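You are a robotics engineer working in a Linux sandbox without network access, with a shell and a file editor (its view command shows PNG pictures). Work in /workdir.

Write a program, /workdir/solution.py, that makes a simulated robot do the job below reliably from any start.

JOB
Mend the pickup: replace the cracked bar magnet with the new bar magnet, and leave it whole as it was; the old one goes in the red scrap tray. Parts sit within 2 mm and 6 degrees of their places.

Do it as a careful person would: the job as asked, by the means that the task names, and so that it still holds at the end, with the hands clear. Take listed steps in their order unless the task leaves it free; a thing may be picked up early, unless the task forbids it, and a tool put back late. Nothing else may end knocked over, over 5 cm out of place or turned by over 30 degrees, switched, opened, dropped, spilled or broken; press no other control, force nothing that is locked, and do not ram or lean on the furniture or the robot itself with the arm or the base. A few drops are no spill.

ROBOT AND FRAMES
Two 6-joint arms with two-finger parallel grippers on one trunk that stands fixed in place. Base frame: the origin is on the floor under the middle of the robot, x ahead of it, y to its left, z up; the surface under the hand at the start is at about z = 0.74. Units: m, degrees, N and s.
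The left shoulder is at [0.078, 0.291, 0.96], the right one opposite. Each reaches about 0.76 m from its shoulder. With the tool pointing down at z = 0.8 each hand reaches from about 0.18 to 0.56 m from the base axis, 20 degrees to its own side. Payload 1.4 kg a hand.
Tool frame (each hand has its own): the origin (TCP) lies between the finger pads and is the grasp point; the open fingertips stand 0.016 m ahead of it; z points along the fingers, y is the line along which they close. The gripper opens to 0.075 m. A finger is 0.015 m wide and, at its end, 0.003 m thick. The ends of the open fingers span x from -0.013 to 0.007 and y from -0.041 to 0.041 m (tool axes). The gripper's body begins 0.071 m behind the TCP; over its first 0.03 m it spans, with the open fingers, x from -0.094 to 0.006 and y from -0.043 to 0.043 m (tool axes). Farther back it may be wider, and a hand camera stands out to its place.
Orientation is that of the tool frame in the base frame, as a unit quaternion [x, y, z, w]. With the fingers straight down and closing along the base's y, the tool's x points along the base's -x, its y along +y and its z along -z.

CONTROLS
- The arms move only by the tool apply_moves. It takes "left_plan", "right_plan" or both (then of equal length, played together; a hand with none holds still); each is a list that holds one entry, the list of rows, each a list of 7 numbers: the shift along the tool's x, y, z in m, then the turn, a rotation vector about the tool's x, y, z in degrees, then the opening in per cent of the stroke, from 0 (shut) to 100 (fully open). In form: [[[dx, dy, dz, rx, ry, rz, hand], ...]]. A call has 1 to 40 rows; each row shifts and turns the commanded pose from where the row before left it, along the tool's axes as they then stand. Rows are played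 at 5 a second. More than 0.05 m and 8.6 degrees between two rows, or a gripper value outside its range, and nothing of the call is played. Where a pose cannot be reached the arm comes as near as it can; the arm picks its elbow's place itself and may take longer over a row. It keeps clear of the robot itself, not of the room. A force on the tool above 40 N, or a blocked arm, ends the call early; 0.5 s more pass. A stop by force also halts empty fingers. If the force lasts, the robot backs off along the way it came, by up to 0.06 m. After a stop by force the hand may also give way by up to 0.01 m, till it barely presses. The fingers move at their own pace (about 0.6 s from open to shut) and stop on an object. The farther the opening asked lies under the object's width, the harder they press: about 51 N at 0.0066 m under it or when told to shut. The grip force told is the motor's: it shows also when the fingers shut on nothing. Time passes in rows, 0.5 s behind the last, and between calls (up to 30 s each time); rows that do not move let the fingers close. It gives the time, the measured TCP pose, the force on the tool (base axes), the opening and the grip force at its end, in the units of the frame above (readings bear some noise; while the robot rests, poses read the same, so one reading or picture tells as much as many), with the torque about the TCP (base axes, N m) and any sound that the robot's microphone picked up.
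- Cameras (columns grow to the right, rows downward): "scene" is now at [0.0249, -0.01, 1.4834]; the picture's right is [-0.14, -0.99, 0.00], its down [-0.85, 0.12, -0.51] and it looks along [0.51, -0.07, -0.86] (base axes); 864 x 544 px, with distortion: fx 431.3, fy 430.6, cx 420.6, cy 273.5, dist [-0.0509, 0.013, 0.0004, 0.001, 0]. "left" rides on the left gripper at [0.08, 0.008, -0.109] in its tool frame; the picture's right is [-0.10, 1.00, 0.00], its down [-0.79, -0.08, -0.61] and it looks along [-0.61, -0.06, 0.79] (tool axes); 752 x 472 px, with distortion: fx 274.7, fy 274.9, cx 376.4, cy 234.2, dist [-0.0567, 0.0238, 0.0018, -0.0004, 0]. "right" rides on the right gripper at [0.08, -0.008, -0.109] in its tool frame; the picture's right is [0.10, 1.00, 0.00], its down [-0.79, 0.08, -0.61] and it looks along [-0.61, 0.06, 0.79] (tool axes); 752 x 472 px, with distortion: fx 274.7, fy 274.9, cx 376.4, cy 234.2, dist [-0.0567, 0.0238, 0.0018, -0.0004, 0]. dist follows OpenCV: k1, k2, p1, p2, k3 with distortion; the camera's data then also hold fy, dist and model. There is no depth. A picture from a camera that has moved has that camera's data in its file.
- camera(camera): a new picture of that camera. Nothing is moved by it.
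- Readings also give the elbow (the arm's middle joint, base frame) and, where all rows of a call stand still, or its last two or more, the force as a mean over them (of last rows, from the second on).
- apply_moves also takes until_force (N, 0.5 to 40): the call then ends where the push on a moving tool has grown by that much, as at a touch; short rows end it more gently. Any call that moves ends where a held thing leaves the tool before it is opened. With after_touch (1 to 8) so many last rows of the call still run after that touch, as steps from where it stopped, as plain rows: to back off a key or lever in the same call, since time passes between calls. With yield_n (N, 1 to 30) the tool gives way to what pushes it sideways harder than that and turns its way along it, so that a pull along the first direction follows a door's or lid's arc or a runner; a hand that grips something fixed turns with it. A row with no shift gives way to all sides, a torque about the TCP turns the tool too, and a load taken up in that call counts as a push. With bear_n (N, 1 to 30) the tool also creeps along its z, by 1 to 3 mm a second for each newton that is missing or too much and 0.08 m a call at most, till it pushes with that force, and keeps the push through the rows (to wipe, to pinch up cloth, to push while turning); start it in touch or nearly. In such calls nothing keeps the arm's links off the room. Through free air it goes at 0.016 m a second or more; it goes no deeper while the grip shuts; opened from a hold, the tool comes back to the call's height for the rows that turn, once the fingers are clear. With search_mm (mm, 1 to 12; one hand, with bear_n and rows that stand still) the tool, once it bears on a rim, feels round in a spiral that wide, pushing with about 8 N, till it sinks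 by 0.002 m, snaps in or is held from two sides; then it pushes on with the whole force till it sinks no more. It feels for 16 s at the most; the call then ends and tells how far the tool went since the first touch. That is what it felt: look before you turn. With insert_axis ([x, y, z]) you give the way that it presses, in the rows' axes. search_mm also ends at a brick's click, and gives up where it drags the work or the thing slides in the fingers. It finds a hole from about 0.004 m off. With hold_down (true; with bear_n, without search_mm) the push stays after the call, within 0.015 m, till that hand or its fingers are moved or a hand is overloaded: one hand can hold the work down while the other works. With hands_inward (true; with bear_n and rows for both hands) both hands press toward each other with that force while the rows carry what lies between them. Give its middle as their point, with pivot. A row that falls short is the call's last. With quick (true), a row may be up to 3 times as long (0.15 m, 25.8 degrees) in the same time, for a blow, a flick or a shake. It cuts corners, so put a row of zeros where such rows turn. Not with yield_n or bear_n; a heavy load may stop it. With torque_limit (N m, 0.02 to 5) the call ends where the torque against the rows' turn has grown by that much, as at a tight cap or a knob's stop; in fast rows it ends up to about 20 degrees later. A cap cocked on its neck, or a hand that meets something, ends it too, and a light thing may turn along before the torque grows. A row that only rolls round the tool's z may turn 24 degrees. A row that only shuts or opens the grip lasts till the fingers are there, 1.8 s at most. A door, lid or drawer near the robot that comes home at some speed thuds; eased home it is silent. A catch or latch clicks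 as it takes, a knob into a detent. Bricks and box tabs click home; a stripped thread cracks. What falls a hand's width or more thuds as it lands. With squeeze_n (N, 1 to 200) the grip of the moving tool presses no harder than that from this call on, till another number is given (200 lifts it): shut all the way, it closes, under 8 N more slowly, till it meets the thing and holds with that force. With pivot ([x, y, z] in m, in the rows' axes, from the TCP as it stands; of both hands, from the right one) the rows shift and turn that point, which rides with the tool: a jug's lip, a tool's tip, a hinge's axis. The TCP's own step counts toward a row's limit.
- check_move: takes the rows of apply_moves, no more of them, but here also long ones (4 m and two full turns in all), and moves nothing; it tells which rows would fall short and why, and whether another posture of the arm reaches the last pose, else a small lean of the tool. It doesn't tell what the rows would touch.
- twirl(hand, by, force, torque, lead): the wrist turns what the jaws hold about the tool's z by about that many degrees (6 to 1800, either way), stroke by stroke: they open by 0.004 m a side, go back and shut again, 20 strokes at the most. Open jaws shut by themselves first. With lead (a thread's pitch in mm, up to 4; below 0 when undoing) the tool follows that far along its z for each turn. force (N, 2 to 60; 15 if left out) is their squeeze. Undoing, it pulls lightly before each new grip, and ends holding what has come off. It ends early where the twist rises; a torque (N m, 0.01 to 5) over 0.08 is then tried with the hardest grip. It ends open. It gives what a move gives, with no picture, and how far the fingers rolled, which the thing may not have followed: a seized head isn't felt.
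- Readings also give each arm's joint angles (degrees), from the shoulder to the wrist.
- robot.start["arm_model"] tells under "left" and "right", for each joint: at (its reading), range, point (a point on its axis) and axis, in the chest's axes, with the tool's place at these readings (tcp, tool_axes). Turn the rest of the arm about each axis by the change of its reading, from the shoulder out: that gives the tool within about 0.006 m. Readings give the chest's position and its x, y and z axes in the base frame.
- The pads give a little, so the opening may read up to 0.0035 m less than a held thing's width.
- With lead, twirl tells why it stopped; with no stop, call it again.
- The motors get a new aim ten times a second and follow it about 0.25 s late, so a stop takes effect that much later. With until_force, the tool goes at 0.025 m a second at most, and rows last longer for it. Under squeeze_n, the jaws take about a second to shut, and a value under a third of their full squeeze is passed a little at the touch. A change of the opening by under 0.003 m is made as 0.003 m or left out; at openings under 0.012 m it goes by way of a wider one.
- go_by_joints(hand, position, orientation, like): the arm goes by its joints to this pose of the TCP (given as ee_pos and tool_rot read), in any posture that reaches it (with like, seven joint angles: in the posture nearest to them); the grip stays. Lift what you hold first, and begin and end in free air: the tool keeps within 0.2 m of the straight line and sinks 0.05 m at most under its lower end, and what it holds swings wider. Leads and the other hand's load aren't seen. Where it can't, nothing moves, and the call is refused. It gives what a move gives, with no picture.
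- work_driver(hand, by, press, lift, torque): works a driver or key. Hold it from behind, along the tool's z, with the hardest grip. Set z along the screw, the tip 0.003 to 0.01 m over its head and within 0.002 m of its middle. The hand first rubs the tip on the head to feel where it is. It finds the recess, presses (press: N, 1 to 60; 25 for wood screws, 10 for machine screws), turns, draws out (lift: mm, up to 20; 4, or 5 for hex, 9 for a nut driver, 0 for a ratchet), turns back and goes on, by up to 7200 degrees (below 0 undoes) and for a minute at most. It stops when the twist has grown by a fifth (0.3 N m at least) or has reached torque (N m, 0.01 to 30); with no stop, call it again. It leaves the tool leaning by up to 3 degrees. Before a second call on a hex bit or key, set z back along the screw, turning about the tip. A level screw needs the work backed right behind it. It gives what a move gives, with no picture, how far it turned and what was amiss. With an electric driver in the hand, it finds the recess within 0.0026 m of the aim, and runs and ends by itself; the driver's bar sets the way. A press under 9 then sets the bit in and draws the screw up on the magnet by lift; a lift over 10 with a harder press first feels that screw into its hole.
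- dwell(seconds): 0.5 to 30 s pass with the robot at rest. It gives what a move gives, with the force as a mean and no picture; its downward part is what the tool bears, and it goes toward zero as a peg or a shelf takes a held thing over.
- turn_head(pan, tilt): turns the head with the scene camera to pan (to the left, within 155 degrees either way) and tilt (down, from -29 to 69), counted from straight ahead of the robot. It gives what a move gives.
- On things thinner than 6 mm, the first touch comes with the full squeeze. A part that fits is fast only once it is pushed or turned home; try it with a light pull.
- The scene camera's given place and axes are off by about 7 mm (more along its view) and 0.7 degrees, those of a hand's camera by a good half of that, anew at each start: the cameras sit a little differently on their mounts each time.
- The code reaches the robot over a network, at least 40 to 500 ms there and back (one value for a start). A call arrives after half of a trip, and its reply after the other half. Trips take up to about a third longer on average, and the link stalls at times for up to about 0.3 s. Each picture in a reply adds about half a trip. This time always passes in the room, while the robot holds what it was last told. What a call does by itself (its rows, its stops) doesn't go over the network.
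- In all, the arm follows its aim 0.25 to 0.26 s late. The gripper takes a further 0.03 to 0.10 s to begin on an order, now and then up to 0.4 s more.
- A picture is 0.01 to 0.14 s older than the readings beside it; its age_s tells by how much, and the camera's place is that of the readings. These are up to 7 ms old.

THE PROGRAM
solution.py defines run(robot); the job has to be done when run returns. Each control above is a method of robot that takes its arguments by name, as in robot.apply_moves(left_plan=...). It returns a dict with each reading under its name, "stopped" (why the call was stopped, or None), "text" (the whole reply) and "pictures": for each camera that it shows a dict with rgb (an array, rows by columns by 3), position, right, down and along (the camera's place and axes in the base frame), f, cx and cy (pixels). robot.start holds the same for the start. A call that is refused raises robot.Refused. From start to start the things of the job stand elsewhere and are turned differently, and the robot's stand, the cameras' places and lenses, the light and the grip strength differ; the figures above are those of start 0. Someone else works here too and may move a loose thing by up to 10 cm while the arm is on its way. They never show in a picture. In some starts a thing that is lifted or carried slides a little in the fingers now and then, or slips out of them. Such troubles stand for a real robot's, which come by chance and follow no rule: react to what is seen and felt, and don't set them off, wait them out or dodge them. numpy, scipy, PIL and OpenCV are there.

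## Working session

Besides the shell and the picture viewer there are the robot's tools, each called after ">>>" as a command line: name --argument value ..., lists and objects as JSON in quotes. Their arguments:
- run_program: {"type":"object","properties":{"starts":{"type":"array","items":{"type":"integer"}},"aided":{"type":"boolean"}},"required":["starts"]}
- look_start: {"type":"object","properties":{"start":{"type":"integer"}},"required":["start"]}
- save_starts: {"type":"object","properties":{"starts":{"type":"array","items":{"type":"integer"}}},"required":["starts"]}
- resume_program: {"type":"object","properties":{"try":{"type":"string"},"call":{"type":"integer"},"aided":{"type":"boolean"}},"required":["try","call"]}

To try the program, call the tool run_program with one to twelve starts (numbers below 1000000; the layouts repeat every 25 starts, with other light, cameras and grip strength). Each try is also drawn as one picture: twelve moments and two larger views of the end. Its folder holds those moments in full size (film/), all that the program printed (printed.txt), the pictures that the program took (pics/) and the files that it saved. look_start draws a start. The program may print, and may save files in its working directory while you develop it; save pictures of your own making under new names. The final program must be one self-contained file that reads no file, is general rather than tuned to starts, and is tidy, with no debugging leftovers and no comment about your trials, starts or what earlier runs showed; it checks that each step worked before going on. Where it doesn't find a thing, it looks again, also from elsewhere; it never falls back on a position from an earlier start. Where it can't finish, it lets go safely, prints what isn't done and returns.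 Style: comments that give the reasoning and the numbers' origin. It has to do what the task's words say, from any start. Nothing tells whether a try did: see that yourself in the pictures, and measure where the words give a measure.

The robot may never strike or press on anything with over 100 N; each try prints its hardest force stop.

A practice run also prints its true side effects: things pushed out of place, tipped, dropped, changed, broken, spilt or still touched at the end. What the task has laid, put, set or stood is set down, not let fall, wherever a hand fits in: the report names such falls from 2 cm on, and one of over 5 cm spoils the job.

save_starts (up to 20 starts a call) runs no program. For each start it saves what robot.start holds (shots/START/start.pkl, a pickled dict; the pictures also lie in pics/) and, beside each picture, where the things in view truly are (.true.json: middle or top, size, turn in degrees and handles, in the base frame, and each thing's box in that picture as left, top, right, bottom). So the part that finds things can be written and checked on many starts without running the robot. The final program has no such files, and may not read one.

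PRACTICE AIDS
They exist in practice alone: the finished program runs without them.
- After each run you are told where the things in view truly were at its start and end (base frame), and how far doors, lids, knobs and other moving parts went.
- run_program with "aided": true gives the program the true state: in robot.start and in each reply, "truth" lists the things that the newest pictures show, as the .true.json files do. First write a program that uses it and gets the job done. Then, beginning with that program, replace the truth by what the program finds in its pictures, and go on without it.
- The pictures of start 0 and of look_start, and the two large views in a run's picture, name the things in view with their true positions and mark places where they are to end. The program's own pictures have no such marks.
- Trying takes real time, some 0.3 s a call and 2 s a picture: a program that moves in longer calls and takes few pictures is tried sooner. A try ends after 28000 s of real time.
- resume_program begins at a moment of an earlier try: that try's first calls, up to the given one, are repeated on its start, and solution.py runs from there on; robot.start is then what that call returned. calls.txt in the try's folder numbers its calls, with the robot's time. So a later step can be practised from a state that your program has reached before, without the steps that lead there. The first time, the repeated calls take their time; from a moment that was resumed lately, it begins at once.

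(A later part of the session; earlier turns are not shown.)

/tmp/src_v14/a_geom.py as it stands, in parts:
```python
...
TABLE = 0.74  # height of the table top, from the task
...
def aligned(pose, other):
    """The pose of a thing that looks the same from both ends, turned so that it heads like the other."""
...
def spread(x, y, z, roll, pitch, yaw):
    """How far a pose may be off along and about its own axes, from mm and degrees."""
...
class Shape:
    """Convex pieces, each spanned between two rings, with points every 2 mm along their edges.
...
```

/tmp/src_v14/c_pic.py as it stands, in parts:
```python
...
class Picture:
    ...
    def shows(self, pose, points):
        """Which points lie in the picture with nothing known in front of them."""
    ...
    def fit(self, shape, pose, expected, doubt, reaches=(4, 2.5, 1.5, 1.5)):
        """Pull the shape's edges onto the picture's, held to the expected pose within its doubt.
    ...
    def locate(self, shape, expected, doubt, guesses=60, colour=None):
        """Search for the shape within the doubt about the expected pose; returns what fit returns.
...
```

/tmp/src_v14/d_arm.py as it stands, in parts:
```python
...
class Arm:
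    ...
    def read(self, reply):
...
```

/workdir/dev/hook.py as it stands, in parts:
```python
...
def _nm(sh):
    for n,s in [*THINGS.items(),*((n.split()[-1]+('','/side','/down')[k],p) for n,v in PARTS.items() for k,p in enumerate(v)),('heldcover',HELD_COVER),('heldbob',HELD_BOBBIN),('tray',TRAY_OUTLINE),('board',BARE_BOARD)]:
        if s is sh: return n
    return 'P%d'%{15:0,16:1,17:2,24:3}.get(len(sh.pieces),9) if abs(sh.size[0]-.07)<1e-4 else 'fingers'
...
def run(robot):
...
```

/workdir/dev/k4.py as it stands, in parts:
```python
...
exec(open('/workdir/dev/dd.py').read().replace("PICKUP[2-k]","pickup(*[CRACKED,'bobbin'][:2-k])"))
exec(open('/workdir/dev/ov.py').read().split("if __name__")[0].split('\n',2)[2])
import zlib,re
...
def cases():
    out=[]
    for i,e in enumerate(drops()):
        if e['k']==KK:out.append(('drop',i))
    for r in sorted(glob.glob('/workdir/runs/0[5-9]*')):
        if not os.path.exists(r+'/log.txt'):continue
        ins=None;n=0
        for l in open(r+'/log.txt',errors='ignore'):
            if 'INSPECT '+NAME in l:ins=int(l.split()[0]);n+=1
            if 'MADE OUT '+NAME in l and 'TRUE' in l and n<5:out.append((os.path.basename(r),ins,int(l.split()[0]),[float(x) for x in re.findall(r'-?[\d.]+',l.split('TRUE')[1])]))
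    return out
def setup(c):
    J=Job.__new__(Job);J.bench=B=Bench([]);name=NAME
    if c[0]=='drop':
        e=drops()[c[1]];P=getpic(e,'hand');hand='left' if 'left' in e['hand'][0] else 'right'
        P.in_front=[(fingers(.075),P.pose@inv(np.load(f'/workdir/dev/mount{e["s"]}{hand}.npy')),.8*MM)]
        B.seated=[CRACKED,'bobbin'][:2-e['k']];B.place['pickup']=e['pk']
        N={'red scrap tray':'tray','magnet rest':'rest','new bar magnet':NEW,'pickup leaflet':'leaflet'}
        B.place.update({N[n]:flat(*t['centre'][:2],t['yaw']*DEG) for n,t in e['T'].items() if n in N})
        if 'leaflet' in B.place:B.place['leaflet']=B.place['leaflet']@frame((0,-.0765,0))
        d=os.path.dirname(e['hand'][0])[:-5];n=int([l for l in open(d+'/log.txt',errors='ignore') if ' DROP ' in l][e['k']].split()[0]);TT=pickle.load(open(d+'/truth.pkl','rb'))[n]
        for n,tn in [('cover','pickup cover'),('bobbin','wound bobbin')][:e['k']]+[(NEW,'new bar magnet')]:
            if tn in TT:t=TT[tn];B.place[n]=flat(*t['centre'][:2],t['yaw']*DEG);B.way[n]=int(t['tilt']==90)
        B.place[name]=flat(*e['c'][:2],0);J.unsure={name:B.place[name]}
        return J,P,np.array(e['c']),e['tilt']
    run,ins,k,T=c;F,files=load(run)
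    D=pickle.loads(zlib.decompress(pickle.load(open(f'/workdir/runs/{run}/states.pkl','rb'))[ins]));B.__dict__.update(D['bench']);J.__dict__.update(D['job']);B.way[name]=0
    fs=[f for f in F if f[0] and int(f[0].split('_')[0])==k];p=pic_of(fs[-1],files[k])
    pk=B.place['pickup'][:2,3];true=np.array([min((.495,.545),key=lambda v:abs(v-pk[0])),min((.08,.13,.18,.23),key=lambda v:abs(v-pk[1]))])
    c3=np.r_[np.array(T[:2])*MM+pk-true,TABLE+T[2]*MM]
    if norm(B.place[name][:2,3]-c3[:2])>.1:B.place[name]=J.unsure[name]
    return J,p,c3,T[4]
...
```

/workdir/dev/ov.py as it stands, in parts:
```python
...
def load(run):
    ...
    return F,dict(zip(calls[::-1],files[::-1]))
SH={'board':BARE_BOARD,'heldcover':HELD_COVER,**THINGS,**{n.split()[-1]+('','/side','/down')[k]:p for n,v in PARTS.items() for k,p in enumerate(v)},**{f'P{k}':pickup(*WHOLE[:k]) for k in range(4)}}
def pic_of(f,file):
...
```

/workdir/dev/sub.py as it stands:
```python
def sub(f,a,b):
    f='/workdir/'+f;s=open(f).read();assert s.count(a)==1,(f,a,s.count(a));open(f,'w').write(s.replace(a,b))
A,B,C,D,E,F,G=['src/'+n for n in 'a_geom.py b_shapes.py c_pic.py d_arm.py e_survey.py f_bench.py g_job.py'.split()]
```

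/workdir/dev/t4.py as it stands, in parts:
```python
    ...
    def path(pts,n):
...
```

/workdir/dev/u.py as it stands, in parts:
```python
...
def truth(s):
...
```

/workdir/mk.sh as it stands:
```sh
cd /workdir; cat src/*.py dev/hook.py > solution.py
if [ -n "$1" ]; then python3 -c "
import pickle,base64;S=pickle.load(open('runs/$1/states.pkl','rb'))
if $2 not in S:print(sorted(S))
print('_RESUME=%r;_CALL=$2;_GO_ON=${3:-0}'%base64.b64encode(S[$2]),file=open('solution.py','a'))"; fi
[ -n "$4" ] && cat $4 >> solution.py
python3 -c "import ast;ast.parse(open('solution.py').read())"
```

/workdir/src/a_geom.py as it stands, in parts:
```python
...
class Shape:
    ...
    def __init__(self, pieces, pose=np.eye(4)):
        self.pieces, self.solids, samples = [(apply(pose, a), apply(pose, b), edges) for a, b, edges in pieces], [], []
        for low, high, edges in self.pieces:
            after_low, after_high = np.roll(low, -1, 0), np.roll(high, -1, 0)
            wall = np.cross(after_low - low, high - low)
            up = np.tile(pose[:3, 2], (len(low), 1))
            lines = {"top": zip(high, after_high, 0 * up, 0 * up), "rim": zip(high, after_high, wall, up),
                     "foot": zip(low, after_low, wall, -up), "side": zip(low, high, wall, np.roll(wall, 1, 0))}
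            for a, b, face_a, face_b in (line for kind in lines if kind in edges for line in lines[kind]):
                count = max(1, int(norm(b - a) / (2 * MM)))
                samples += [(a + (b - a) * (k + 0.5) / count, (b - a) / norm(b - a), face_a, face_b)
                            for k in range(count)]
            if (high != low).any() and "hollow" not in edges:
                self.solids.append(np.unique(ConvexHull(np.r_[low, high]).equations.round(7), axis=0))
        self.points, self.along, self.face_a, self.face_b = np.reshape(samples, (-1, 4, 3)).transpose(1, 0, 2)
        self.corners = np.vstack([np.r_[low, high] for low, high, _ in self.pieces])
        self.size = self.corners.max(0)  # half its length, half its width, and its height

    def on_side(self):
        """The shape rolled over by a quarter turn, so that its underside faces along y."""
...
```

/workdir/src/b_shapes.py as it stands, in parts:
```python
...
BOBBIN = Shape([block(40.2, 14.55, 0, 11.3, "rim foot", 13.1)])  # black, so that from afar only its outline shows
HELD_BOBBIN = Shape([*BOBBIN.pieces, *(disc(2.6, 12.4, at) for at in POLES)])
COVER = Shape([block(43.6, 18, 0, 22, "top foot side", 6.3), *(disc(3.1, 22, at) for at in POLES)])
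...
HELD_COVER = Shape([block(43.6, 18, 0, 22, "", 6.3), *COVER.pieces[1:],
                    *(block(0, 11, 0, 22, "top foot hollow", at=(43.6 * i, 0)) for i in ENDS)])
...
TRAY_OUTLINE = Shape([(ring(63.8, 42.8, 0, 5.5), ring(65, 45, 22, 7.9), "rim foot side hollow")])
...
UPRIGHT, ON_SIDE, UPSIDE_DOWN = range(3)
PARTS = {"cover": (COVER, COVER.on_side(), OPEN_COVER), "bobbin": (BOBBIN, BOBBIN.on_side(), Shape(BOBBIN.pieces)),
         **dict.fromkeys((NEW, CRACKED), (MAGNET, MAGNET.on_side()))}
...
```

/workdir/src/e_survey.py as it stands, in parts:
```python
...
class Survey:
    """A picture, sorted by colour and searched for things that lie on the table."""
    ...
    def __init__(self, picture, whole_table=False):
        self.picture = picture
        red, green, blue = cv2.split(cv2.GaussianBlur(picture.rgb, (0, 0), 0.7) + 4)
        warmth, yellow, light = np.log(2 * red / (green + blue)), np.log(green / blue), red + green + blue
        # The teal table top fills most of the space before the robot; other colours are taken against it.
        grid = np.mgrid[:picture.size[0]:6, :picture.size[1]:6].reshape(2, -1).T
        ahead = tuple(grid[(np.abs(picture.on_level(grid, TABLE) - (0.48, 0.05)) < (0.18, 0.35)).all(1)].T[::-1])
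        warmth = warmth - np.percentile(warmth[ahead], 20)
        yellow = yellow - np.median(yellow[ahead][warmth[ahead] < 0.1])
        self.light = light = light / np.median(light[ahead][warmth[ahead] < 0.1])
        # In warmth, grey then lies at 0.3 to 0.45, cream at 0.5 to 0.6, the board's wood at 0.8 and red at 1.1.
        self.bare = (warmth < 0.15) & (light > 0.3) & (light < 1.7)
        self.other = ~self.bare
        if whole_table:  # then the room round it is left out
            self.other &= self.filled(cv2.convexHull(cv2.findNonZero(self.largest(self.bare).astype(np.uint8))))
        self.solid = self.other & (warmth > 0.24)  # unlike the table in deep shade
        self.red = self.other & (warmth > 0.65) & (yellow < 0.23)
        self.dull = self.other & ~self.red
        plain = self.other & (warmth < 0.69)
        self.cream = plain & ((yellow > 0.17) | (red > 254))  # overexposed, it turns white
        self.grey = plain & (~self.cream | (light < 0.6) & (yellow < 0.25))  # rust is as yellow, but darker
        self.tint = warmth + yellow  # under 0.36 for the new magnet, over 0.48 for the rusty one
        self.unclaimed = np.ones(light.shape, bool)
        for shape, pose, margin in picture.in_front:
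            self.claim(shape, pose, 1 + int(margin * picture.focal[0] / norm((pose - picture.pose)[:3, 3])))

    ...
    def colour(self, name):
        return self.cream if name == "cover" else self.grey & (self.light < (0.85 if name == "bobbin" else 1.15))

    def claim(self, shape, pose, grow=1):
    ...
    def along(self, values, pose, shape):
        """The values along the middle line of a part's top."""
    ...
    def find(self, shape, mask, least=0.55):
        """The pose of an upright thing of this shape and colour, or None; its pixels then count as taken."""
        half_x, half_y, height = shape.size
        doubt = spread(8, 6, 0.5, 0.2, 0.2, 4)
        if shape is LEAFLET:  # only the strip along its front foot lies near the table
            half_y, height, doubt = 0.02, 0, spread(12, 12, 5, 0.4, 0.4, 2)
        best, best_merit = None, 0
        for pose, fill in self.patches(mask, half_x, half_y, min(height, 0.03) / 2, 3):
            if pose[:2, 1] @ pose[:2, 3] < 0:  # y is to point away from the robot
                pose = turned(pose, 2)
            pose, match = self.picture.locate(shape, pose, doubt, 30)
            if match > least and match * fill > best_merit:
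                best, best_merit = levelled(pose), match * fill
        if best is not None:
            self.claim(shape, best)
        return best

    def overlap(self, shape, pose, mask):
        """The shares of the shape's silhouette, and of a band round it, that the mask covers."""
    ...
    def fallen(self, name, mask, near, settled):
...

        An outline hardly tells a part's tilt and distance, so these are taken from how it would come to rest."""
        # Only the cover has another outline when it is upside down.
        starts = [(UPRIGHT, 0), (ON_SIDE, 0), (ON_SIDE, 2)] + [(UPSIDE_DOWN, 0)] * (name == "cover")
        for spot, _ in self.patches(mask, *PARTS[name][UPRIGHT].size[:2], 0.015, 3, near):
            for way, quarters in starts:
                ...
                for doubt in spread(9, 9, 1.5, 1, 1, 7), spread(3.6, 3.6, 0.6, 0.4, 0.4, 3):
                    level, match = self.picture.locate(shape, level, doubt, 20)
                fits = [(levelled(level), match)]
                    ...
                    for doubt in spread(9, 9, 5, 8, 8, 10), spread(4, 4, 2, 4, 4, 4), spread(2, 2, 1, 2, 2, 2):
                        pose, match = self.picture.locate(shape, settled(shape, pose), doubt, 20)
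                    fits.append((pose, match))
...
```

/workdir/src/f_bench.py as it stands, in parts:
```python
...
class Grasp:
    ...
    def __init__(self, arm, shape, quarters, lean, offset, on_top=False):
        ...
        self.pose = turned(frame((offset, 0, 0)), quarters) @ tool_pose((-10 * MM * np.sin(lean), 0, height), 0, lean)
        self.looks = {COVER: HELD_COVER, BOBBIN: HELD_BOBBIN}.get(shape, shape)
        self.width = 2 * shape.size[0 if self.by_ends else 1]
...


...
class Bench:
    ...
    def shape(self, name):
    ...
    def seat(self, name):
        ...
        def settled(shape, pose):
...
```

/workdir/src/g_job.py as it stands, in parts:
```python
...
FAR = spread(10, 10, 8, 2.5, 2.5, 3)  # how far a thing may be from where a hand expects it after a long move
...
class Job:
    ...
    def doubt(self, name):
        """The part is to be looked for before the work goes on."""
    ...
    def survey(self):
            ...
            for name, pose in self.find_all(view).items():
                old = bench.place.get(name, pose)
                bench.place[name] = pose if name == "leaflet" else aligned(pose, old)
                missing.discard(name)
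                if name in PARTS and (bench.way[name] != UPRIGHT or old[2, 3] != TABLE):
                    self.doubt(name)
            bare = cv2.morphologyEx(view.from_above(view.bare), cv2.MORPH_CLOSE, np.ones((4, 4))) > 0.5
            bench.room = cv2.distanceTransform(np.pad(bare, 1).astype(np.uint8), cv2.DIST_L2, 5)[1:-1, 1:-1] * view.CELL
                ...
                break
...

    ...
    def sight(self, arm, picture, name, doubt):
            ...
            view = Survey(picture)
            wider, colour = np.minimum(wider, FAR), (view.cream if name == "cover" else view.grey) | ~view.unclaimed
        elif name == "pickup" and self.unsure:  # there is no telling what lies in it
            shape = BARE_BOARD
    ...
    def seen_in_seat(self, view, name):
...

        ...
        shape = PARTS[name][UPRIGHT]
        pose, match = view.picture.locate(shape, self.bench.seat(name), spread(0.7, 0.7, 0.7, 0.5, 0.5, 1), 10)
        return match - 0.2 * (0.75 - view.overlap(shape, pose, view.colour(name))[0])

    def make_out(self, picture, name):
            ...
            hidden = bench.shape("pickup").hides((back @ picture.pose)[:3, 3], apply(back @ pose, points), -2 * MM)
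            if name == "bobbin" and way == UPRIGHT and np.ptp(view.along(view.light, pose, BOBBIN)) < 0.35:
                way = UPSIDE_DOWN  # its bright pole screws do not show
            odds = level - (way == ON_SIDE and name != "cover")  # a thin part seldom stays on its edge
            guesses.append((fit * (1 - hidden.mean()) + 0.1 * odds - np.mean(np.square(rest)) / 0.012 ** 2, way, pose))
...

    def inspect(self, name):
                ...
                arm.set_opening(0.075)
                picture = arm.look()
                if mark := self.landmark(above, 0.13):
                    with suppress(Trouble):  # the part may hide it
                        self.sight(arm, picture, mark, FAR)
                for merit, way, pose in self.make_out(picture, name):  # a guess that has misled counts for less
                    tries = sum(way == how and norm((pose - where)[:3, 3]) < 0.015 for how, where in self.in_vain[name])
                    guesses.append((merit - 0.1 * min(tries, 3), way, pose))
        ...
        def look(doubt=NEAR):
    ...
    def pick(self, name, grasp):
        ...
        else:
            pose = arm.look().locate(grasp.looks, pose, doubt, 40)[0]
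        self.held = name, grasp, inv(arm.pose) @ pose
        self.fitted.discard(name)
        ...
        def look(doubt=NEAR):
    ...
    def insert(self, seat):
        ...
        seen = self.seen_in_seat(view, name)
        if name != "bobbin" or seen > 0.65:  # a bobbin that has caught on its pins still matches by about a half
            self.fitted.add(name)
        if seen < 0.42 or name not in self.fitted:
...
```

View /workdir/pics/m1.png

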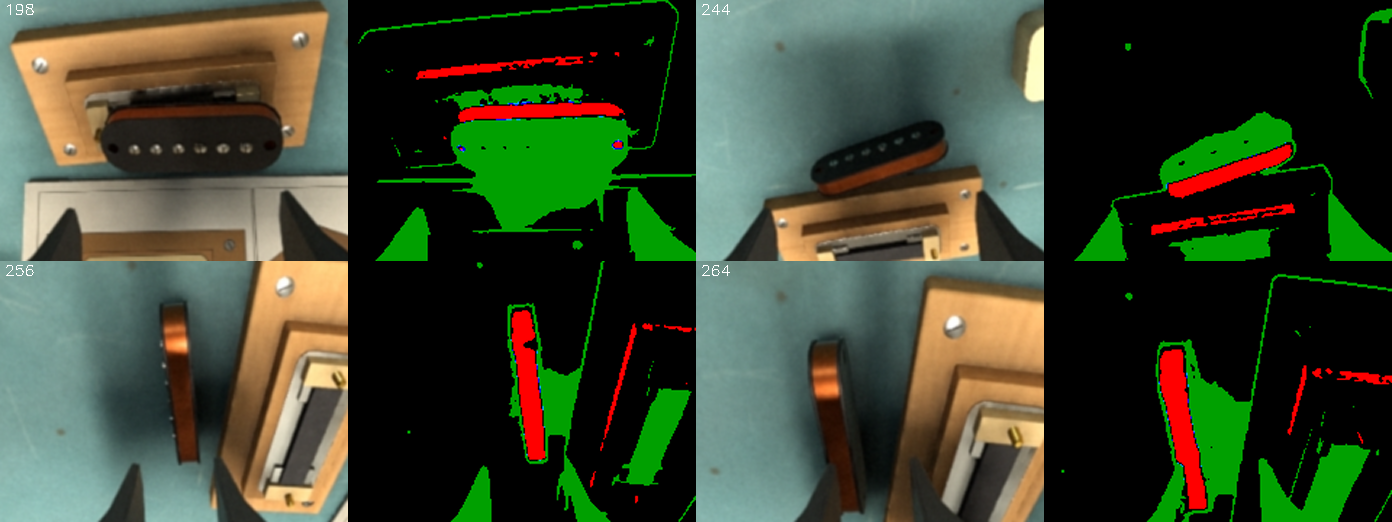

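```bash
cd /workdir; rm -rf /tmp/src_v15; cp -r src /tmp/src_v15; cat > /tmp/e.py <<'EOF'
exec(open('/workdir/dev/sub.py').read())
sub(A,'''        self.size = self.corners.max(0)  # half its length, half its width, and its height
''','''        self.size = self.corners.max(0)  # half its length, half its width, and its height
        self.close = self  # the shape with what else shows from close by
''')
sub(B,'HELD_BOBBIN = Shape(','BOBBIN.close = Shape(')
sub(F,'{COVER: HELD_COVER, BOBBIN: HELD_BOBBIN}.get(shape, shape)','HELD_COVER if shape is COVER else shape.close')
sub(E,'''        self.dull = self.other & ~self.red
''','''        self.dull = self.other & ~self.red
        self.copper = self.dull & (warmth > 0.95)
''')
sub(E,'''        return self.cream if name == "cover" else self.grey & (self.light < (0.85 if name == "bobbin" else 1.15))
''','''        if name == "bobbin":
            return self.grey & (self.light < 0.85) | self.copper
        return self.cream if name == "cover" else self.grey & (self.light < 1.15)
''')
sub(E,'''        # Only the cover has another outline when it is upside down.
        starts = [(UPRIGHT, 0), (ON_SIDE, 0), (ON_SIDE, 2)] + [(UPSIDE_DOWN, 0)] * (name == "cover")
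''','''        starts = [(UPRIGHT, 0), (ON_SIDE, 0), (ON_SIDE, 2), (UPSIDE_DOWN, 0)][:len(PARTS[name]) + 1]
''')
sub(E,'level, match = self.picture.locate(shape, level, doubt, 20)','level, match = self.picture.locate(shape.close, level, doubt, 20)')
sub(E,'pose, match = self.picture.locate(shape, settled(shape, pose), doubt, 20)','pose, match = self.picture.locate(shape.close, settled(shape, pose), doubt, 20)')
sub(G,'''            if name == "bobbin" and way == UPRIGHT and np.ptp(view.along(view.light, pose, BOBBIN)) < 0.35:
                way = UPSIDE_DOWN  # its bright pole screws do not show
''','''            if name == "bobbin" and way != ON_SIDE:  # only its bright pole screws tell top from bottom
                way = UPRIGHT if np.ptp(view.along(view.light, pose, BOBBIN)) > 0.35 else UPSIDE_DOWN
''')
sub(G,'''            wider, colour = np.minimum(wider, FAR), (view.cream if name == "cover" else view.grey) | ~view.unclaimed
''','''            colour = (view.cream if name == "cover" else view.grey | view.colour(name)) | ~view.unclaimed
            wider = np.minimum(wider, FAR)
''')
sub('dev/hook.py',"('heldbob',HELD_BOBBIN)","('heldbob',BOBBIN.close)")
sub('dev/ov.py',"SH={'board'","SH={'heldbob':BOBBIN.close,'board'")
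sub('dev/k4.py',"""true=np.array([min((.495,.545),key=lambda v:abs(v-pk[0])),min((.08,.13,.18,.23),key=lambda v:abs(v-pk[1]))])""",
"""TT=pickle.load(open(f'/workdir/runs/{run}/truth.pkl','rb'));true=np.array([t for t in TT.values() if 'pickup cover' in t][0]['pickup cover']['centre'][:2])""")
sub('dev/k4.py',"if not os.path.exists(r+'/log.txt'):continue","if not os.path.exists(r+'/log.txt') or r.endswith('_start2'):continue")
EOF
python3 /tmp/e.py; cat > /tmp/k6.py <<'EOF'
exec(open('/workdir/dev/ov.py').read().split("if __name__")[0])
from multiprocessing import Pool
def one(run):
    R=[];on=0;F=None
    L=open('/workdir/runs/'+run+'/log.txt',errors='ignore').readlines()
    for i,l in enumerate(L):
        if 'LANDED' in l:on=1
        if 'TROUBLE' in l or 'INSPECT' in l:on=0
        if 'in seat bobbin' in l:
            if F is None:F,files=load(run)
            c=int(l.split()[0]);f=[f for f in F if f[0] and int(f[0].split('_')[0])==c and f[1]=='bobbin']
            if not f:continue
            f=f[0];p=pic_of(f,files[c]);V=Survey(p);o=[]
            for S in BOBBIN,BOBBIN.close:
                pose,m=p.locate(S,f[2],spread(.7,.7,.7,.5,.5,1),10);o.append(m-.2*(.75-V.overlap(BOBBIN,pose,V.colour('bobbin'))[0]))
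            t=L[i+1].split('TRUE')[1].split() if 'TRUE' in L[i+1] else None
            R.append((round(o[1],2),round(o[0],2),'after' if on else 'z'+t[3] if t else '?',run[:3]+run[9:],c));on=0
    return R
runs=sorted(os.path.basename(r) for p in ('05[46789]','06[169]','07[0345]') for r in glob.glob(f'/workdir/runs/{p}_*') if not r.endswith('_start2'))
with Pool(2) as P:R=sorted(sum(P.map(one,runs),[]))
f=lambda X:' '.join('%.2f/%.2f:%s'%r[:3]+(':'+r[3] if r[2]=='after' else '') for r in X)
print('after',f([r for r in R if r[2]=='after'][:10]));print('other',f([r for r in R if r[2]!='after'][::-1][:24]))
EOF
python3 /tmp/k6.py; python3 dev/k4.py 2>&1 | tail -40
```

```text
after 0.41/0.47:after:075106 0.44/0.53:after:073181 0.67/0.81:after:061139 0.67/0.86:after:070169 0.68/0.83:after:057124 0.68/0.84:after:05913 0.70/0.84:after:069158 0.73/0.84:after:061137 0.73/0.91:after:073180 0.73/0.93:after:057127
other 0.70/0.68:? 0.51/0.47:z47.0 0.50/0.53:z47.0 0.49/0.21:z14.0 0.48/0.50:z47.0 0.47/0.53:z47.0 0.47/0.27:z14.0 0.46/0.38:z14.0 0.43/0.64:z14.0 0.41/0.51:z6.0 0.41/0.32:z47.0 0.40/0.40:z14.0 0.40/0.35:z47.0 0.39/0.63:z9.0 0.38/0.66:z20.0 0.38/0.66:? 0.38/0.19:z47.0 0.35/0.42:z14.0 0.34/0.32:z14.0 0.34/0.27:z14.0 0.33/0.32:z14.0 0.31/0.15:? 0.30/0.61:z6.0 0.28/0.21:z6.0
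26 _start135 220 tilt 22 z 20: 0.66 w0 [-88  41  22] t0 | 0.59 w0 [-92 124  -1] t21 right: None
27 _start135 257 tilt 22 z 20: 0.59 w0 [-92 124  -1] t22 | 0.59 w0 [-92 124  -1] t22 right: None
28 _start135 260 tilt 22 z 20: 0.54 w0 [-93 124   0] t22 | 0.51 w0 [-90 127  -2] t23 right: None
29 _start135 263 tilt 22 z 20:  right: None
30 _start135 266 tilt 22 z 20:  right: None
38 _start100 64 tilt 14 z 9: 0.54 w0 [92 -1 33] t0 | 0.52 w0 [ 2 -3 -3] t0 right: 0.36
39 _start100 67 tilt 14 z 9: 0.63 w0 [92 -1 33] t0 right: None
40 _start100 92 tilt 14 z 9: 0.56 w0 [92 -1 33] t0 | 0.55 w2 [ 0 -1 -3] t0 right: 0.32
41 _start100 96 tilt 14 z 9:  right: None
42 _start100 99 tilt 14 z 9: 0.54 w0 [ 0 -3 -3] t0 | 0.54 w0 [ 0 -3 -3] t0 right: None
43 _start100 102 tilt 14 z 9: 0.56 w0 [-1 -2 -3] t0 | 0.51 w1 [3 0 6] t0 right: None
48 _start106 60 tilt 13 z 14: 0.67 w0 [ 6  2 -8] t0 | 0.66 w0 [ 6  2 -8] t0 right: 0.66
49 _start106 198 tilt 7 z 47: 0.43 w2 [11  1 -6] t6 | 0.41 w1 [ 2 -1  4] t3 right: None
50 _start106 201 tilt 7 z 47: 0.51 w2 [10  2 -6] t17 | 0.34 w2 [ 29  32 -16] t44 right: None
51 _start106 204 tilt 7 z 47: 0.47 w0 [-1 -7 -5] t0 | 0.36 w0 [ 0  1 -8] t6 right: None
52 _start106 207 tilt 7 z 47: 0.50 w0 [-1 -7 -5] t0 | 0.41 w0 [ 0  1 -8] t6 right: None
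53 _start106 220 tilt 7 z 47: 0.45 w2 [ 9  1 -7] t20 | 0.38 w1 [ 1 -1  3] t3 right: None
54 _start106 223 tilt 7 z 47: 0.50 w2 [ 9  1 -7] t20 | 0.42 w1 [ 1 -1  3] t2 right: None
55 _start106 226 tilt 7 z 47: 0.55 w0 [-1 -2 -5] t5 | 0.53 w0 [-1 -7 -5] t0 right: None
56 _start106 229 tilt 7 z 47: 0.55 w0 [-1 -2 -5] t4 | 0.53 w0 [-1 -7 -5] t0 right: None
60 _start106 253 tilt 90 z 14: 0.41 w0 [-141   24   -8] t0 | 0.36 w2 [-165  -23   -8] t0 right: None
42 of 63 merits of good [  0.37   0.67   0.83   0.93]
```

```bash
cd /workdir; cat > /tmp/k7.py <<'EOF'
exec(open('/workdir/dev/ov.py').read().split("if __name__")[0])
import collections
R=collections.defaultdict(list)
runs=sorted(os.path.basename(r) for p in ('06[169]','07[0345]') for r in glob.glob(f'/workdir/runs/{p}_*'))
S2={**SH,'tray':TRAY_OUTLINE}
for run in runs:
    F,files=load(run);P={}
    for f in F:
        if f[0] and f[0].endswith('scene') and f[4]>(.55 if f[1]!='magnet' else .75) and f[1] in S2 and f[1]!='sill':
            c=int(f[0].split('_')[0])
            if c not in files:continue
            if c not in P:P[c]=pic_of(f,files[c])
            R[f[1]].append((round(P[c].shows(f[3],S2[f[1]].points).mean().item(),2),run[:3]+run[9:],*(f[3][:2,3]*1000).round().astype(int).tolist()))
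for n in R:print(n,len(R[n]),sorted(R[n])[:7])
EOF
python3 /tmp/k7.py
```

```text
P3 227 [(1.0, '061136', 487, 181), (1.0, '061136', 491, 191), (1.0, '061136', 501, 182), (1.0, '061137', 492, 114), (1.0, '061137', 494, 125), (1.0, '061137', 506, 136), (1.0, '061138', 540, 194)]
leaflet 231 [(0.12, '074181', 579, 531), (0.59, '066149', 349, 337), (0.6, '066149', 349, 337), (0.61, '073199', 367, 329), (0.61, '073199', 367, 329), (0.62, '070174', 377, 326), (0.62, '070174', 377, 326)]
tray 313 [(1.0, '061136', 514, -115), (1.0, '061137', 502, -166), (1.0, '061137', 502, -166), (1.0, '061137', 503, -166), (1.0, '061138', 554, -116), (1.0, '061138', 554, -116), (1.0, '061139', 550, -50)]
rest 285 [(1.0, '061136', 430, 6), (1.0, '061136', 430, 7), (1.0, '061137', 423, -45), (1.0, '061137', 423, -45), (1.0, '061138', 475, 3), (1.0, '061138', 475, 3), (1.0, '061138', 475, 3)]
magnet 130 [(0.16, '075118', 350, -465), (1.0, '061136', 360, 86), (1.0, '061137', 381, -124), (1.0, '061138', 460, 235), (1.0, '061139', 411, 95), (1.0, '061140', 473, 52), (1.0, '061141', 339, 152)]
cover 122 [(1.0, '061144', 395, 159), (1.0, '061144', 395, 159), (1.0, '061145', 408, 205), (1.0, '061145', 408, 205), (1.0, '061146', 469, 222), (1.0, '061146', 469, 222), (1.0, '061146', 469, 222)]
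bobbin 59 [(1.0, '061144', 465, 348), (1.0, '061145', 482, 240), (1.0, '061146', 551, 243), (1.0, '061146', 551, 243), (1.0, '061146', 551, 244), (1.0, '061146', 551, 244), (1.0, '061146', 551, 244)]
```

```bash
cd /workdir; cat > /tmp/e.py <<'EOF'
exec(open('/workdir/dev/sub.py').read())
sub(E,'''            if match > least and match * fill > best_merit:
''','''            shown = self.picture.shows(pose, shape.points).mean()  # a scrap of an outline fits almost anywhere
            if match > least and shown > 0.4 and match * fill > best_merit:
''')
sub(G,'''                old = bench.place.get(name, pose)
                bench.place[name] = pose if name == "leaflet" else aligned(pose, old)
                missing.discard(name)
                if name in PARTS and (bench.way[name] != UPRIGHT or old[2, 3] != TABLE):
                    self.doubt(name)
''','''                old = bench.place.setdefault(name, pose)
                if name in PARTS and (bench.way[name] != UPRIGHT or old[2, 3] != TABLE):
                    self.doubt(name)
                bench.place[name] = pose if name == "leaflet" else aligned(pose, old)
                missing.discard(name)
''')
sub(G,'''        pose, match = view.picture.locate(shape, self.bench.seat(name), spread(0.7, 0.7, 0.7, 0.5, 0.5, 1), 10)
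''','''        pose, match = view.picture.locate(shape.close, self.bench.seat(name), spread(0.7, 0.7, 0.7, 0.5, 0.5, 1), 10)
''')
sub(G,'''        if name != "bobbin" or seen > 0.65:  # a bobbin that has caught on its pins still matches by about a half
''','''        if name != "bobbin" or seen > 0.56:  # a bobbin that has caught on its pins still matches by up to a half
''')
sub(G,'''            pose = arm.look().locate(grasp.looks, pose, doubt, 40)[0]
''','''            picture = arm.look()
            fits = [picture.locate(grasp.looks, pose, doubt, 40)]
            if fits[0][1] < 0.35:  # it may have leant on something
                fits.append(picture.locate(grasp.looks, pose, grasp.slide * (3, 3, 3, 5, 5, 3), 100))
            pose = max(fits, key=lambda fit: fit[1])[0]
''')
EOF
python3 /tmp/e.py; awk 'length>120' src/*.py; sed -n '/def survey/,/looking from a hand/p' src/g_job.py; sed -n '/def seen_in_seat/,/def make_out/p' src/g_job.py
```

```text
    def survey(self):
        """Bring the places of all things up to date; a part that cannot be seen is left to a hand's camera."""
        bench = self.bench
        missing = {"pickup", "leaflet", "tray", "rest", NEW} - set(bench.place) | {"tray", *bench.loose()}
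        for view in self.head_views():
            for name, pose in self.find_all(view).items():
                old = bench.place.setdefault(name, pose)
                if name in PARTS and (bench.way[name] != UPRIGHT or old[2, 3] != TABLE):
                    self.doubt(name)
                bench.place[name] = pose if name == "leaflet" else aligned(pose, old)
                missing.discard(name)
            bare = cv2.morphologyEx(view.from_above(view.bare), cv2.MORPH_CLOSE, np.ones((4, 4))) > 0.5
            bench.room = cv2.distanceTransform(np.pad(bare, 1).astype(np.uint8), cv2.DIST_L2, 5)[1:-1, 1:-1] * view.CELL
            if missing <= set(self.unsure):
                break
        if never_seen := {"pickup", "tray", NEW} & missing - set(bench.place):
            raise Trouble("the head's camera does not find the " + ", ".join(never_seen))
        for name in missing & set(PARTS):
            self.doubt(name)
        for name in bench.seated:
            bench.place[name] = bench.seat(name)
        if "sill" not in bench.place:
            bench.place["sill"] = view.picture.locate(SILL, bench.place["pickup"], spread(6, 6, 2, 0.3, 0.3, 1), 15)[0]

    # ------------------------------------------------------------ looking from a hand
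    def seen_in_seat(self, view, name):
        """How well a hand's view shows this part in its seat: over 0.45 if it is there, under 0.4 if not.

        Its colour counts for little, since the baseplate mirrors and the parts may glare."""
        shape = PARTS[name][UPRIGHT]
        pose, match = view.picture.locate(shape.close, self.bench.seat(name), spread(0.7, 0.7, 0.7, 0.5, 0.5, 1), 10)
        return match - 0.2 * (0.75 - view.overlap(shape, pose, view.colour(name))[0])

    def make_out(self, picture, name):
```

```bash
cd /workdir; sh mk.sh; cat dev/fake.py >> solution.py; echo '_SEED=7;_PROB=lambda name,seated:0.4 if name=="bobbin" else 0.15;_DIST=(.005,.14)' >> solution.py
```

```text
(no output)
```

>>> run_program --starts '[106,118,101,104,107,110,113,116,119,122]' --aided true

```text
start 106: the program ran to its end; ended at 403 s after 208 calls; force stops 0; side effects: none; picture: runs/076_start106/film.png
truly, at the start (base frame, m): new bar magnet middle [0.35, 0.196, 0.743], turned 58.0 degrees; wound bobbin middle [0.495, 0.18, 0.782], turned -90.0 degrees; pickup cover middle [0.495, 0.18, 0.779], turned -90.0 degrees; red scrap tray top [0.505, -0.11, 0.744], turned -90.0 degrees; magnet rest middle [0.425, 0.01, 0.744], turned -90.0 degrees; red scrap tray middle [0.505, -0.11, 0.752], turned -90.0 degrees; pickup leaflet middle [0.66, 0.283, 0.873], turned -94.0 degrees
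truly, at the end (base frame, m): wound bobbin middle [0.495, 0.18, 0.782], turned -90.0 degrees; pickup cover middle [0.495, 0.18, 0.779], turned -90.0 degrees; cracked bar magnet middle [0.507, -0.114, 0.747], turned -45.0 degrees; red scrap tray top [0.505, -0.11, 0.744], turned -90.0 degrees; red scrap tray middle [0.505, -0.11, 0.752], turned -90.0 degrees
56 the held thing left the tool ( 
Done: the new magnet is in the pickup, and the cracked one is in the scrap tray.

start 118: the program ran to its end; ended at 512 s after 264 calls; force stops 0; side effects: none; picture: runs/076_start118/film.png
truly, at the start (base frame, m): new bar magnet middle [0.503, 0.016, 0.743], turned -116.0 degrees; wound bobbin middle [0.495, 0.13, 0.782], turned -90.0 degrees; pickup cover middle [0.495, 0.13, 0.779], turned -90.0 degrees; red scrap tray top [0.505, -0.16, 0.744], turned -90.0 degrees; magnet rest middle [0.425, -0.04, 0.744], turned -90.0 degrees; red scrap tray middle [0.505, -0.16, 0.752], turned -90.0 degrees; pickup leaflet middle [0.69, 0.246, 0.873], turned -90.0 degrees
truly, at the end (base frame, m): wound bobbin middle [0.494, 0.13, 0.782], turned -90.0 degrees; pickup cover middle [0.495, 0.13, 0.779], turned -90.0 degrees; cracked bar magnet middle [0.508, -0.159, 0.747], turned 0.0 degrees; red scrap tray top [0.505, -0.159, 0.744], turned -90.0 degrees; red scrap tray middle [0.505, -0.159, 0.752], turned -90.0 degrees
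51 the held thing left the tool ( 
Done: the new magnet is in the pickup, and the cracked one is in the scrap tray.

start 101: the program ran to its end; ended at 525 s after 288 calls; force stops 0; side effects: none; picture: runs/076_start101/film.png
truly, at the start (base frame, m): new bar magnet middle [0.523, 0.129, 0.743], turned 166.0 degrees; wound bobbin middle [0.545, 0.23, 0.782], turned -90.0 degrees; pickup cover middle [0.545, 0.23, 0.779], turned -90.0 degrees; red scrap tray top [0.555, -0.06, 0.744], turned -90.0 degrees; magnet rest middle [0.475, 0.06, 0.744], turned -90.0 degrees; red scrap tray middle [0.555, -0.06, 0.752], turned -90.0 degrees
truly, at the end (base frame, m): wound bobbin middle [0.544, 0.23, 0.782], turned -90.0 degrees; pickup cover middle [0.545, 0.23, 0.779], turned -90.0 degrees; cracked bar magnet middle [0.552, -0.061, 0.747], turned 0.0 degrees; red scrap tray top [0.555, -0.06, 0.744], turned -90.0 degrees
137 the held thing left the tool ( 
Done: the new magnet is in the pickup, and the cracked one is in the scrap tray.

start 104: the program ran to its end; ended at 529 s after 272 calls; force stops 0; side effects: none; picture: runs/076_start104/film.png
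truly, at the start (base frame, m): new bar magnet middle [0.449, 0.122, 0.743], turned 120.0 degrees; wound bobbin middle [0.545, 0.18, 0.782], turned -90.0 degrees; pickup cover middle [0.545, 0.18, 0.779], turned -90.0 degrees; red scrap tray top [0.555, -0.11, 0.744], turned -90.0 degrees; magnet rest middle [0.475, 0.01, 0.744], turned -90.0 degrees; red scrap tray middle [0.555, -0.11, 0.752], turned -90.0 degrees
truly, at the end (base frame, m): wound bobbin middle [0.546, 0.18, 0.782], turned -90.0 degrees; pickup cover middle [0.545, 0.18, 0.779], turned -90.0 degrees; cracked bar magnet middle [0.558, -0.106, 0.747], turned -179.0 degrees; red scrap tray top [0.555, -0.11, 0.744], turned -90.0 degrees
59 the held thing left the tool ( 
100 the cracked magnet has been mo  taken in another wa
Done: the new magnet is in the pickup, and the cracked one is in the scrap tray.

start 107: the program ran to its end; ended at 616 s after 319 calls; force stops 0; side effects: none; picture: runs/076_start107/film.png
truly, at the start (base frame, m): new bar magnet middle [0.359, -0.141, 0.743], turned -127.0 degrees; wound bobbin middle [0.495, 0.08, 0.782], turned -90.0 degrees; pickup cover middle [0.495, 0.08, 0.779], turned -90.0 degrees; red scrap tray top [0.505, -0.21, 0.744], turned -90.0 degrees; magnet rest middle [0.425, -0.09, 0.744], turned -90.0 degrees; red scrap tray middle [0.505, -0.21, 0.752], turned -90.0 degrees; pickup leaflet middle [0.658, 0.256, 0.873], turned -85.0 degrees
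truly, at the end (base frame, m): wound bobbin middle [0.495, 0.08, 0.782], turned -90.0 degrees; pickup cover middle [0.495, 0.08, 0.779], turned -90.0 degrees; cracked bar magnet middle [0.507, -0.209, 0.747], turned -179.0 degrees; red scrap tray top [0.505, -0.21, 0.744], turned -90.0 degrees; red scrap tray middle [0.505, -0.21, 0.752], turned -90.0 degrees; magnet rest middle [0.425, -0.09, 0.744], turned -90.0 degrees
155 the held thing left the tool ( 
248 the held thing left the tool ( 
Done: the new magnet is in the pickup, and the cracked one is in the scrap tray.

start 110: the program ran to its end; ended at 1247 s after 493 calls; force stops 0; side effects: none; picture: runs/076_start110/film.png
truly, at the start (base frame, m): new bar magnet middle [0.453, 0.052, 0.743], turned -169.0 degrees; wound bobbin middle [0.545, 0.13, 0.782], turned -90.0 degrees; pickup cover middle [0.545, 0.13, 0.779], turned -90.0 degrees; red scrap tray top [0.555, -0.16, 0.744], turned -90.0 degrees; magnet rest middle [0.475, -0.04, 0.744], turned -90.0 degrees; red scrap tray middle [0.555, -0.16, 0.752], turned -90.0 degrees
truly, at the end (base frame, m): new bar magnet middle [0.567, -0.158, 0.754], turned 1.0 degrees; wound bobbin middle [0.598, 0.171, 0.746], turned -91.0 degrees; pickup cover middle [0.449, 0.242, 0.751], turned -90.0 degrees; cracked bar magnet middle [0.558, -0.156, 0.747], turned 1.0 degrees; red scrap tray top [0.555, -0.16, 0.744], turned -90.0 degrees
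72 the held thing left the tool ( 
131 the held thing left the tool ( 
256 the left arm does not reach [0 
275 neither hand can get at the cr 
288 neither hand can get at the cr 
303 the cracked magnet cannot be f 
320 neither hand can get at the cr 
331 neither hand can get at the cr 
434 the left arm does not reach [0 
443 neither hand can get at the bo 
471 the left arm does not reach [0 
483 the left arm would be too stre 
Not finished: the pickup is not put together again; the left arm would be too stretched

start 113: the program ran to its end; ended at 504 s after 287 calls; force stops 0; side effects: none; picture: runs/076_start113/film.png
truly, at the start (base frame, m): new bar magnet middle [0.458, 0.241, 0.743], turned -157.0 degrees; wound bobbin middle [0.545, 0.18, 0.782], turned -90.0 degrees; pickup cover middle [0.545, 0.18, 0.779], turned -90.0 degrees; red scrap tray top [0.555, -0.11, 0.744], turned -90.0 degrees; magnet rest middle [0.475, 0.01, 0.744], turned -90.0 degrees; red scrap tray middle [0.555, -0.11, 0.752], turned -90.0 degrees; pickup leaflet middle [0.716, 0.339, 0.873], turned -87.0 degrees
truly, at the end (base frame, m): wound bobbin middle [0.545, 0.18, 0.782], turned -90.0 degrees; pickup cover middle [0.545, 0.18, 0.779], turned -90.0 degrees; cracked bar magnet middle [0.556, -0.109, 0.747], turned 1.0 degrees; red scrap tray top [0.555, -0.11, 0.744], turned -90.0 degrees
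Done: the new magnet is in the pickup, and the cracked one is in the scrap tray.

start 116: the program ran to its end; ended at 840 s after 304 calls; force stops 0; side effects: none; picture: runs/076_start116/film.png
truly, at the start (base frame, m): new bar magnet middle [0.346, 0.155, 0.743], turned -98.0 degrees; wound bobbin middle [0.495, 0.18, 0.782], turned -90.0 degrees; pickup cover middle [0.495, 0.18, 0.779], turned -90.0 degrees; red scrap tray top [0.505, -0.11, 0.744], turned -90.0 degrees; magnet rest middle [0.425, 0.01, 0.744], turned -90.0 degrees; red scrap tray middle [0.505, -0.11, 0.752], turned -90.0 degrees; pickup leaflet middle [0.649, 0.246, 0.873], turned -92.0 degrees
truly, at the end (base frame, m): new bar magnet middle [0.495, 0.18, 0.773], turned -90.0 degrees; wound bobbin middle [0.545, 0.207, 0.749], turned -90.0 degrees; pickup cover middle [0.402, 0.305, 0.751], turned -90.0 degrees; cracked bar magnet middle [0.508, -0.115, 0.747], turned -45.0 degrees; red scrap tray top [0.505, -0.11, 0.744], turned -90.0 degrees; pickup leaflet middle [0.656, 0.246, 0.873], turned -91.0 degrees; magnet rest middle [0.425, 0.01, 0.744], turned -90.0 degrees; red scrap tray middle [0.505, -0.11, 0.752], turned -90.0 degrees
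55 the held thing left the tool ( 
138 the left hand does not see the 
157 neither hand can get at the bo 
172 neither hand can get at the bo 
190 the bobbin has been moved to w n another way
205 neither hand can get at the bo 
220 neither hand can get at the bo 
249 the fingers missed the bobbin 
266 neither hand can get at the bo 
297 REFUSED
299 REFUSED
301 REFUSED
303 REFUSED
304 REFUSED
Not finished: the pickup is not put together again; row 1 steps farther than a row can; nothing moved

start 119: the program ran to its end; ended at 1399 s after 517 calls; force stops 0; side effects: none; picture: runs/076_start119/film.png
truly, at the start (base frame, m): new bar magnet middle [0.37, -0.021, 0.743], turned -43.0 degrees; wound bobbin middle [0.495, 0.03, 0.782], turned -90.0 degrees; pickup cover middle [0.495, 0.03, 0.779], turned -90.0 degrees; red scrap tray top [0.463, -0.232, 0.744], turned -4.0 degrees; magnet rest middle [0.425, -0.14, 0.744], turned -90.0 degrees; red scrap tray middle [0.463, -0.232, 0.752], turned -4.0 degrees; pickup leaflet middle [0.641, 0.129, 0.873], turned -89.0 degrees
truly, at the end (base frame, m): new bar magnet middle [0.495, 0.03, 0.773], turned -90.0 degrees; wound bobbin middle [0.475, 0.256, 0.746], turned -30.0 degrees; pickup cover middle [0.409, 0.166, 0.751], turned -90.0 degrees; cracked bar magnet middle [0.464, -0.228, 0.747], turned 132.0 degrees; red scrap tray top [0.463, -0.233, 0.744], turned -3.0 degrees; red scrap tray middle [0.463, -0.233, 0.752], turned -3.0 degrees; magnet rest middle [0.425, -0.14, 0.744], turned -90.0 degrees
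59 the held thing left the tool ( 
157 the right arm does not reach [ 
183 the bobbin has been moved to w n another way
200 neither hand can get at the bo 
218 the left hand does not see the 
264 the left arm stopped: stopped  e arm was blocked (h
Not finished: the pickup is not put together again; the left arm stopped: stopped in row 14 (left hand): the arm was blocked (hand on something outside); the commanded pose is now the measured one

start 122: the program ran to its end; ended at 805 s after 376 calls; force stops 0; side effects: none; picture: runs/076_start122/film.png
truly, at the start (base frame, m): new bar magnet middle [0.555, -0.051, 0.743], turned -109.0 degrees; wound bobbin middle [0.545, 0.08, 0.782], turned -90.0 degrees; pickup cover middle [0.545, 0.08, 0.779], turned -90.0 degrees; red scrap tray top [0.486, -0.184, 0.744], turned -10.0 degrees; magnet rest middle [0.475, -0.09, 0.744], turned -90.0 degrees; red scrap tray middle [0.486, -0.184, 0.752], turned -10.0 degrees
truly, at the end (base frame, m): wound bobbin middle [0.546, 0.08, 0.782], turned -90.0 degrees; pickup cover middle [0.545, 0.08, 0.779], turned -90.0 degrees; cracked bar magnet middle [0.484, -0.186, 0.747], turned 80.0 degrees; red scrap tray top [0.486, -0.184, 0.744], turned -10.0 degrees; red scrap tray middle [0.486, -0.184, 0.752], turned -10.0 degrees; magnet rest middle [0.475, -0.09, 0.744], turned -90.0 degrees
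172 the left hand does not see the 
199 the left arm would be too stre 
Done: the new magnet is in the pickup, and the cracked one is in the scrap tray.
```

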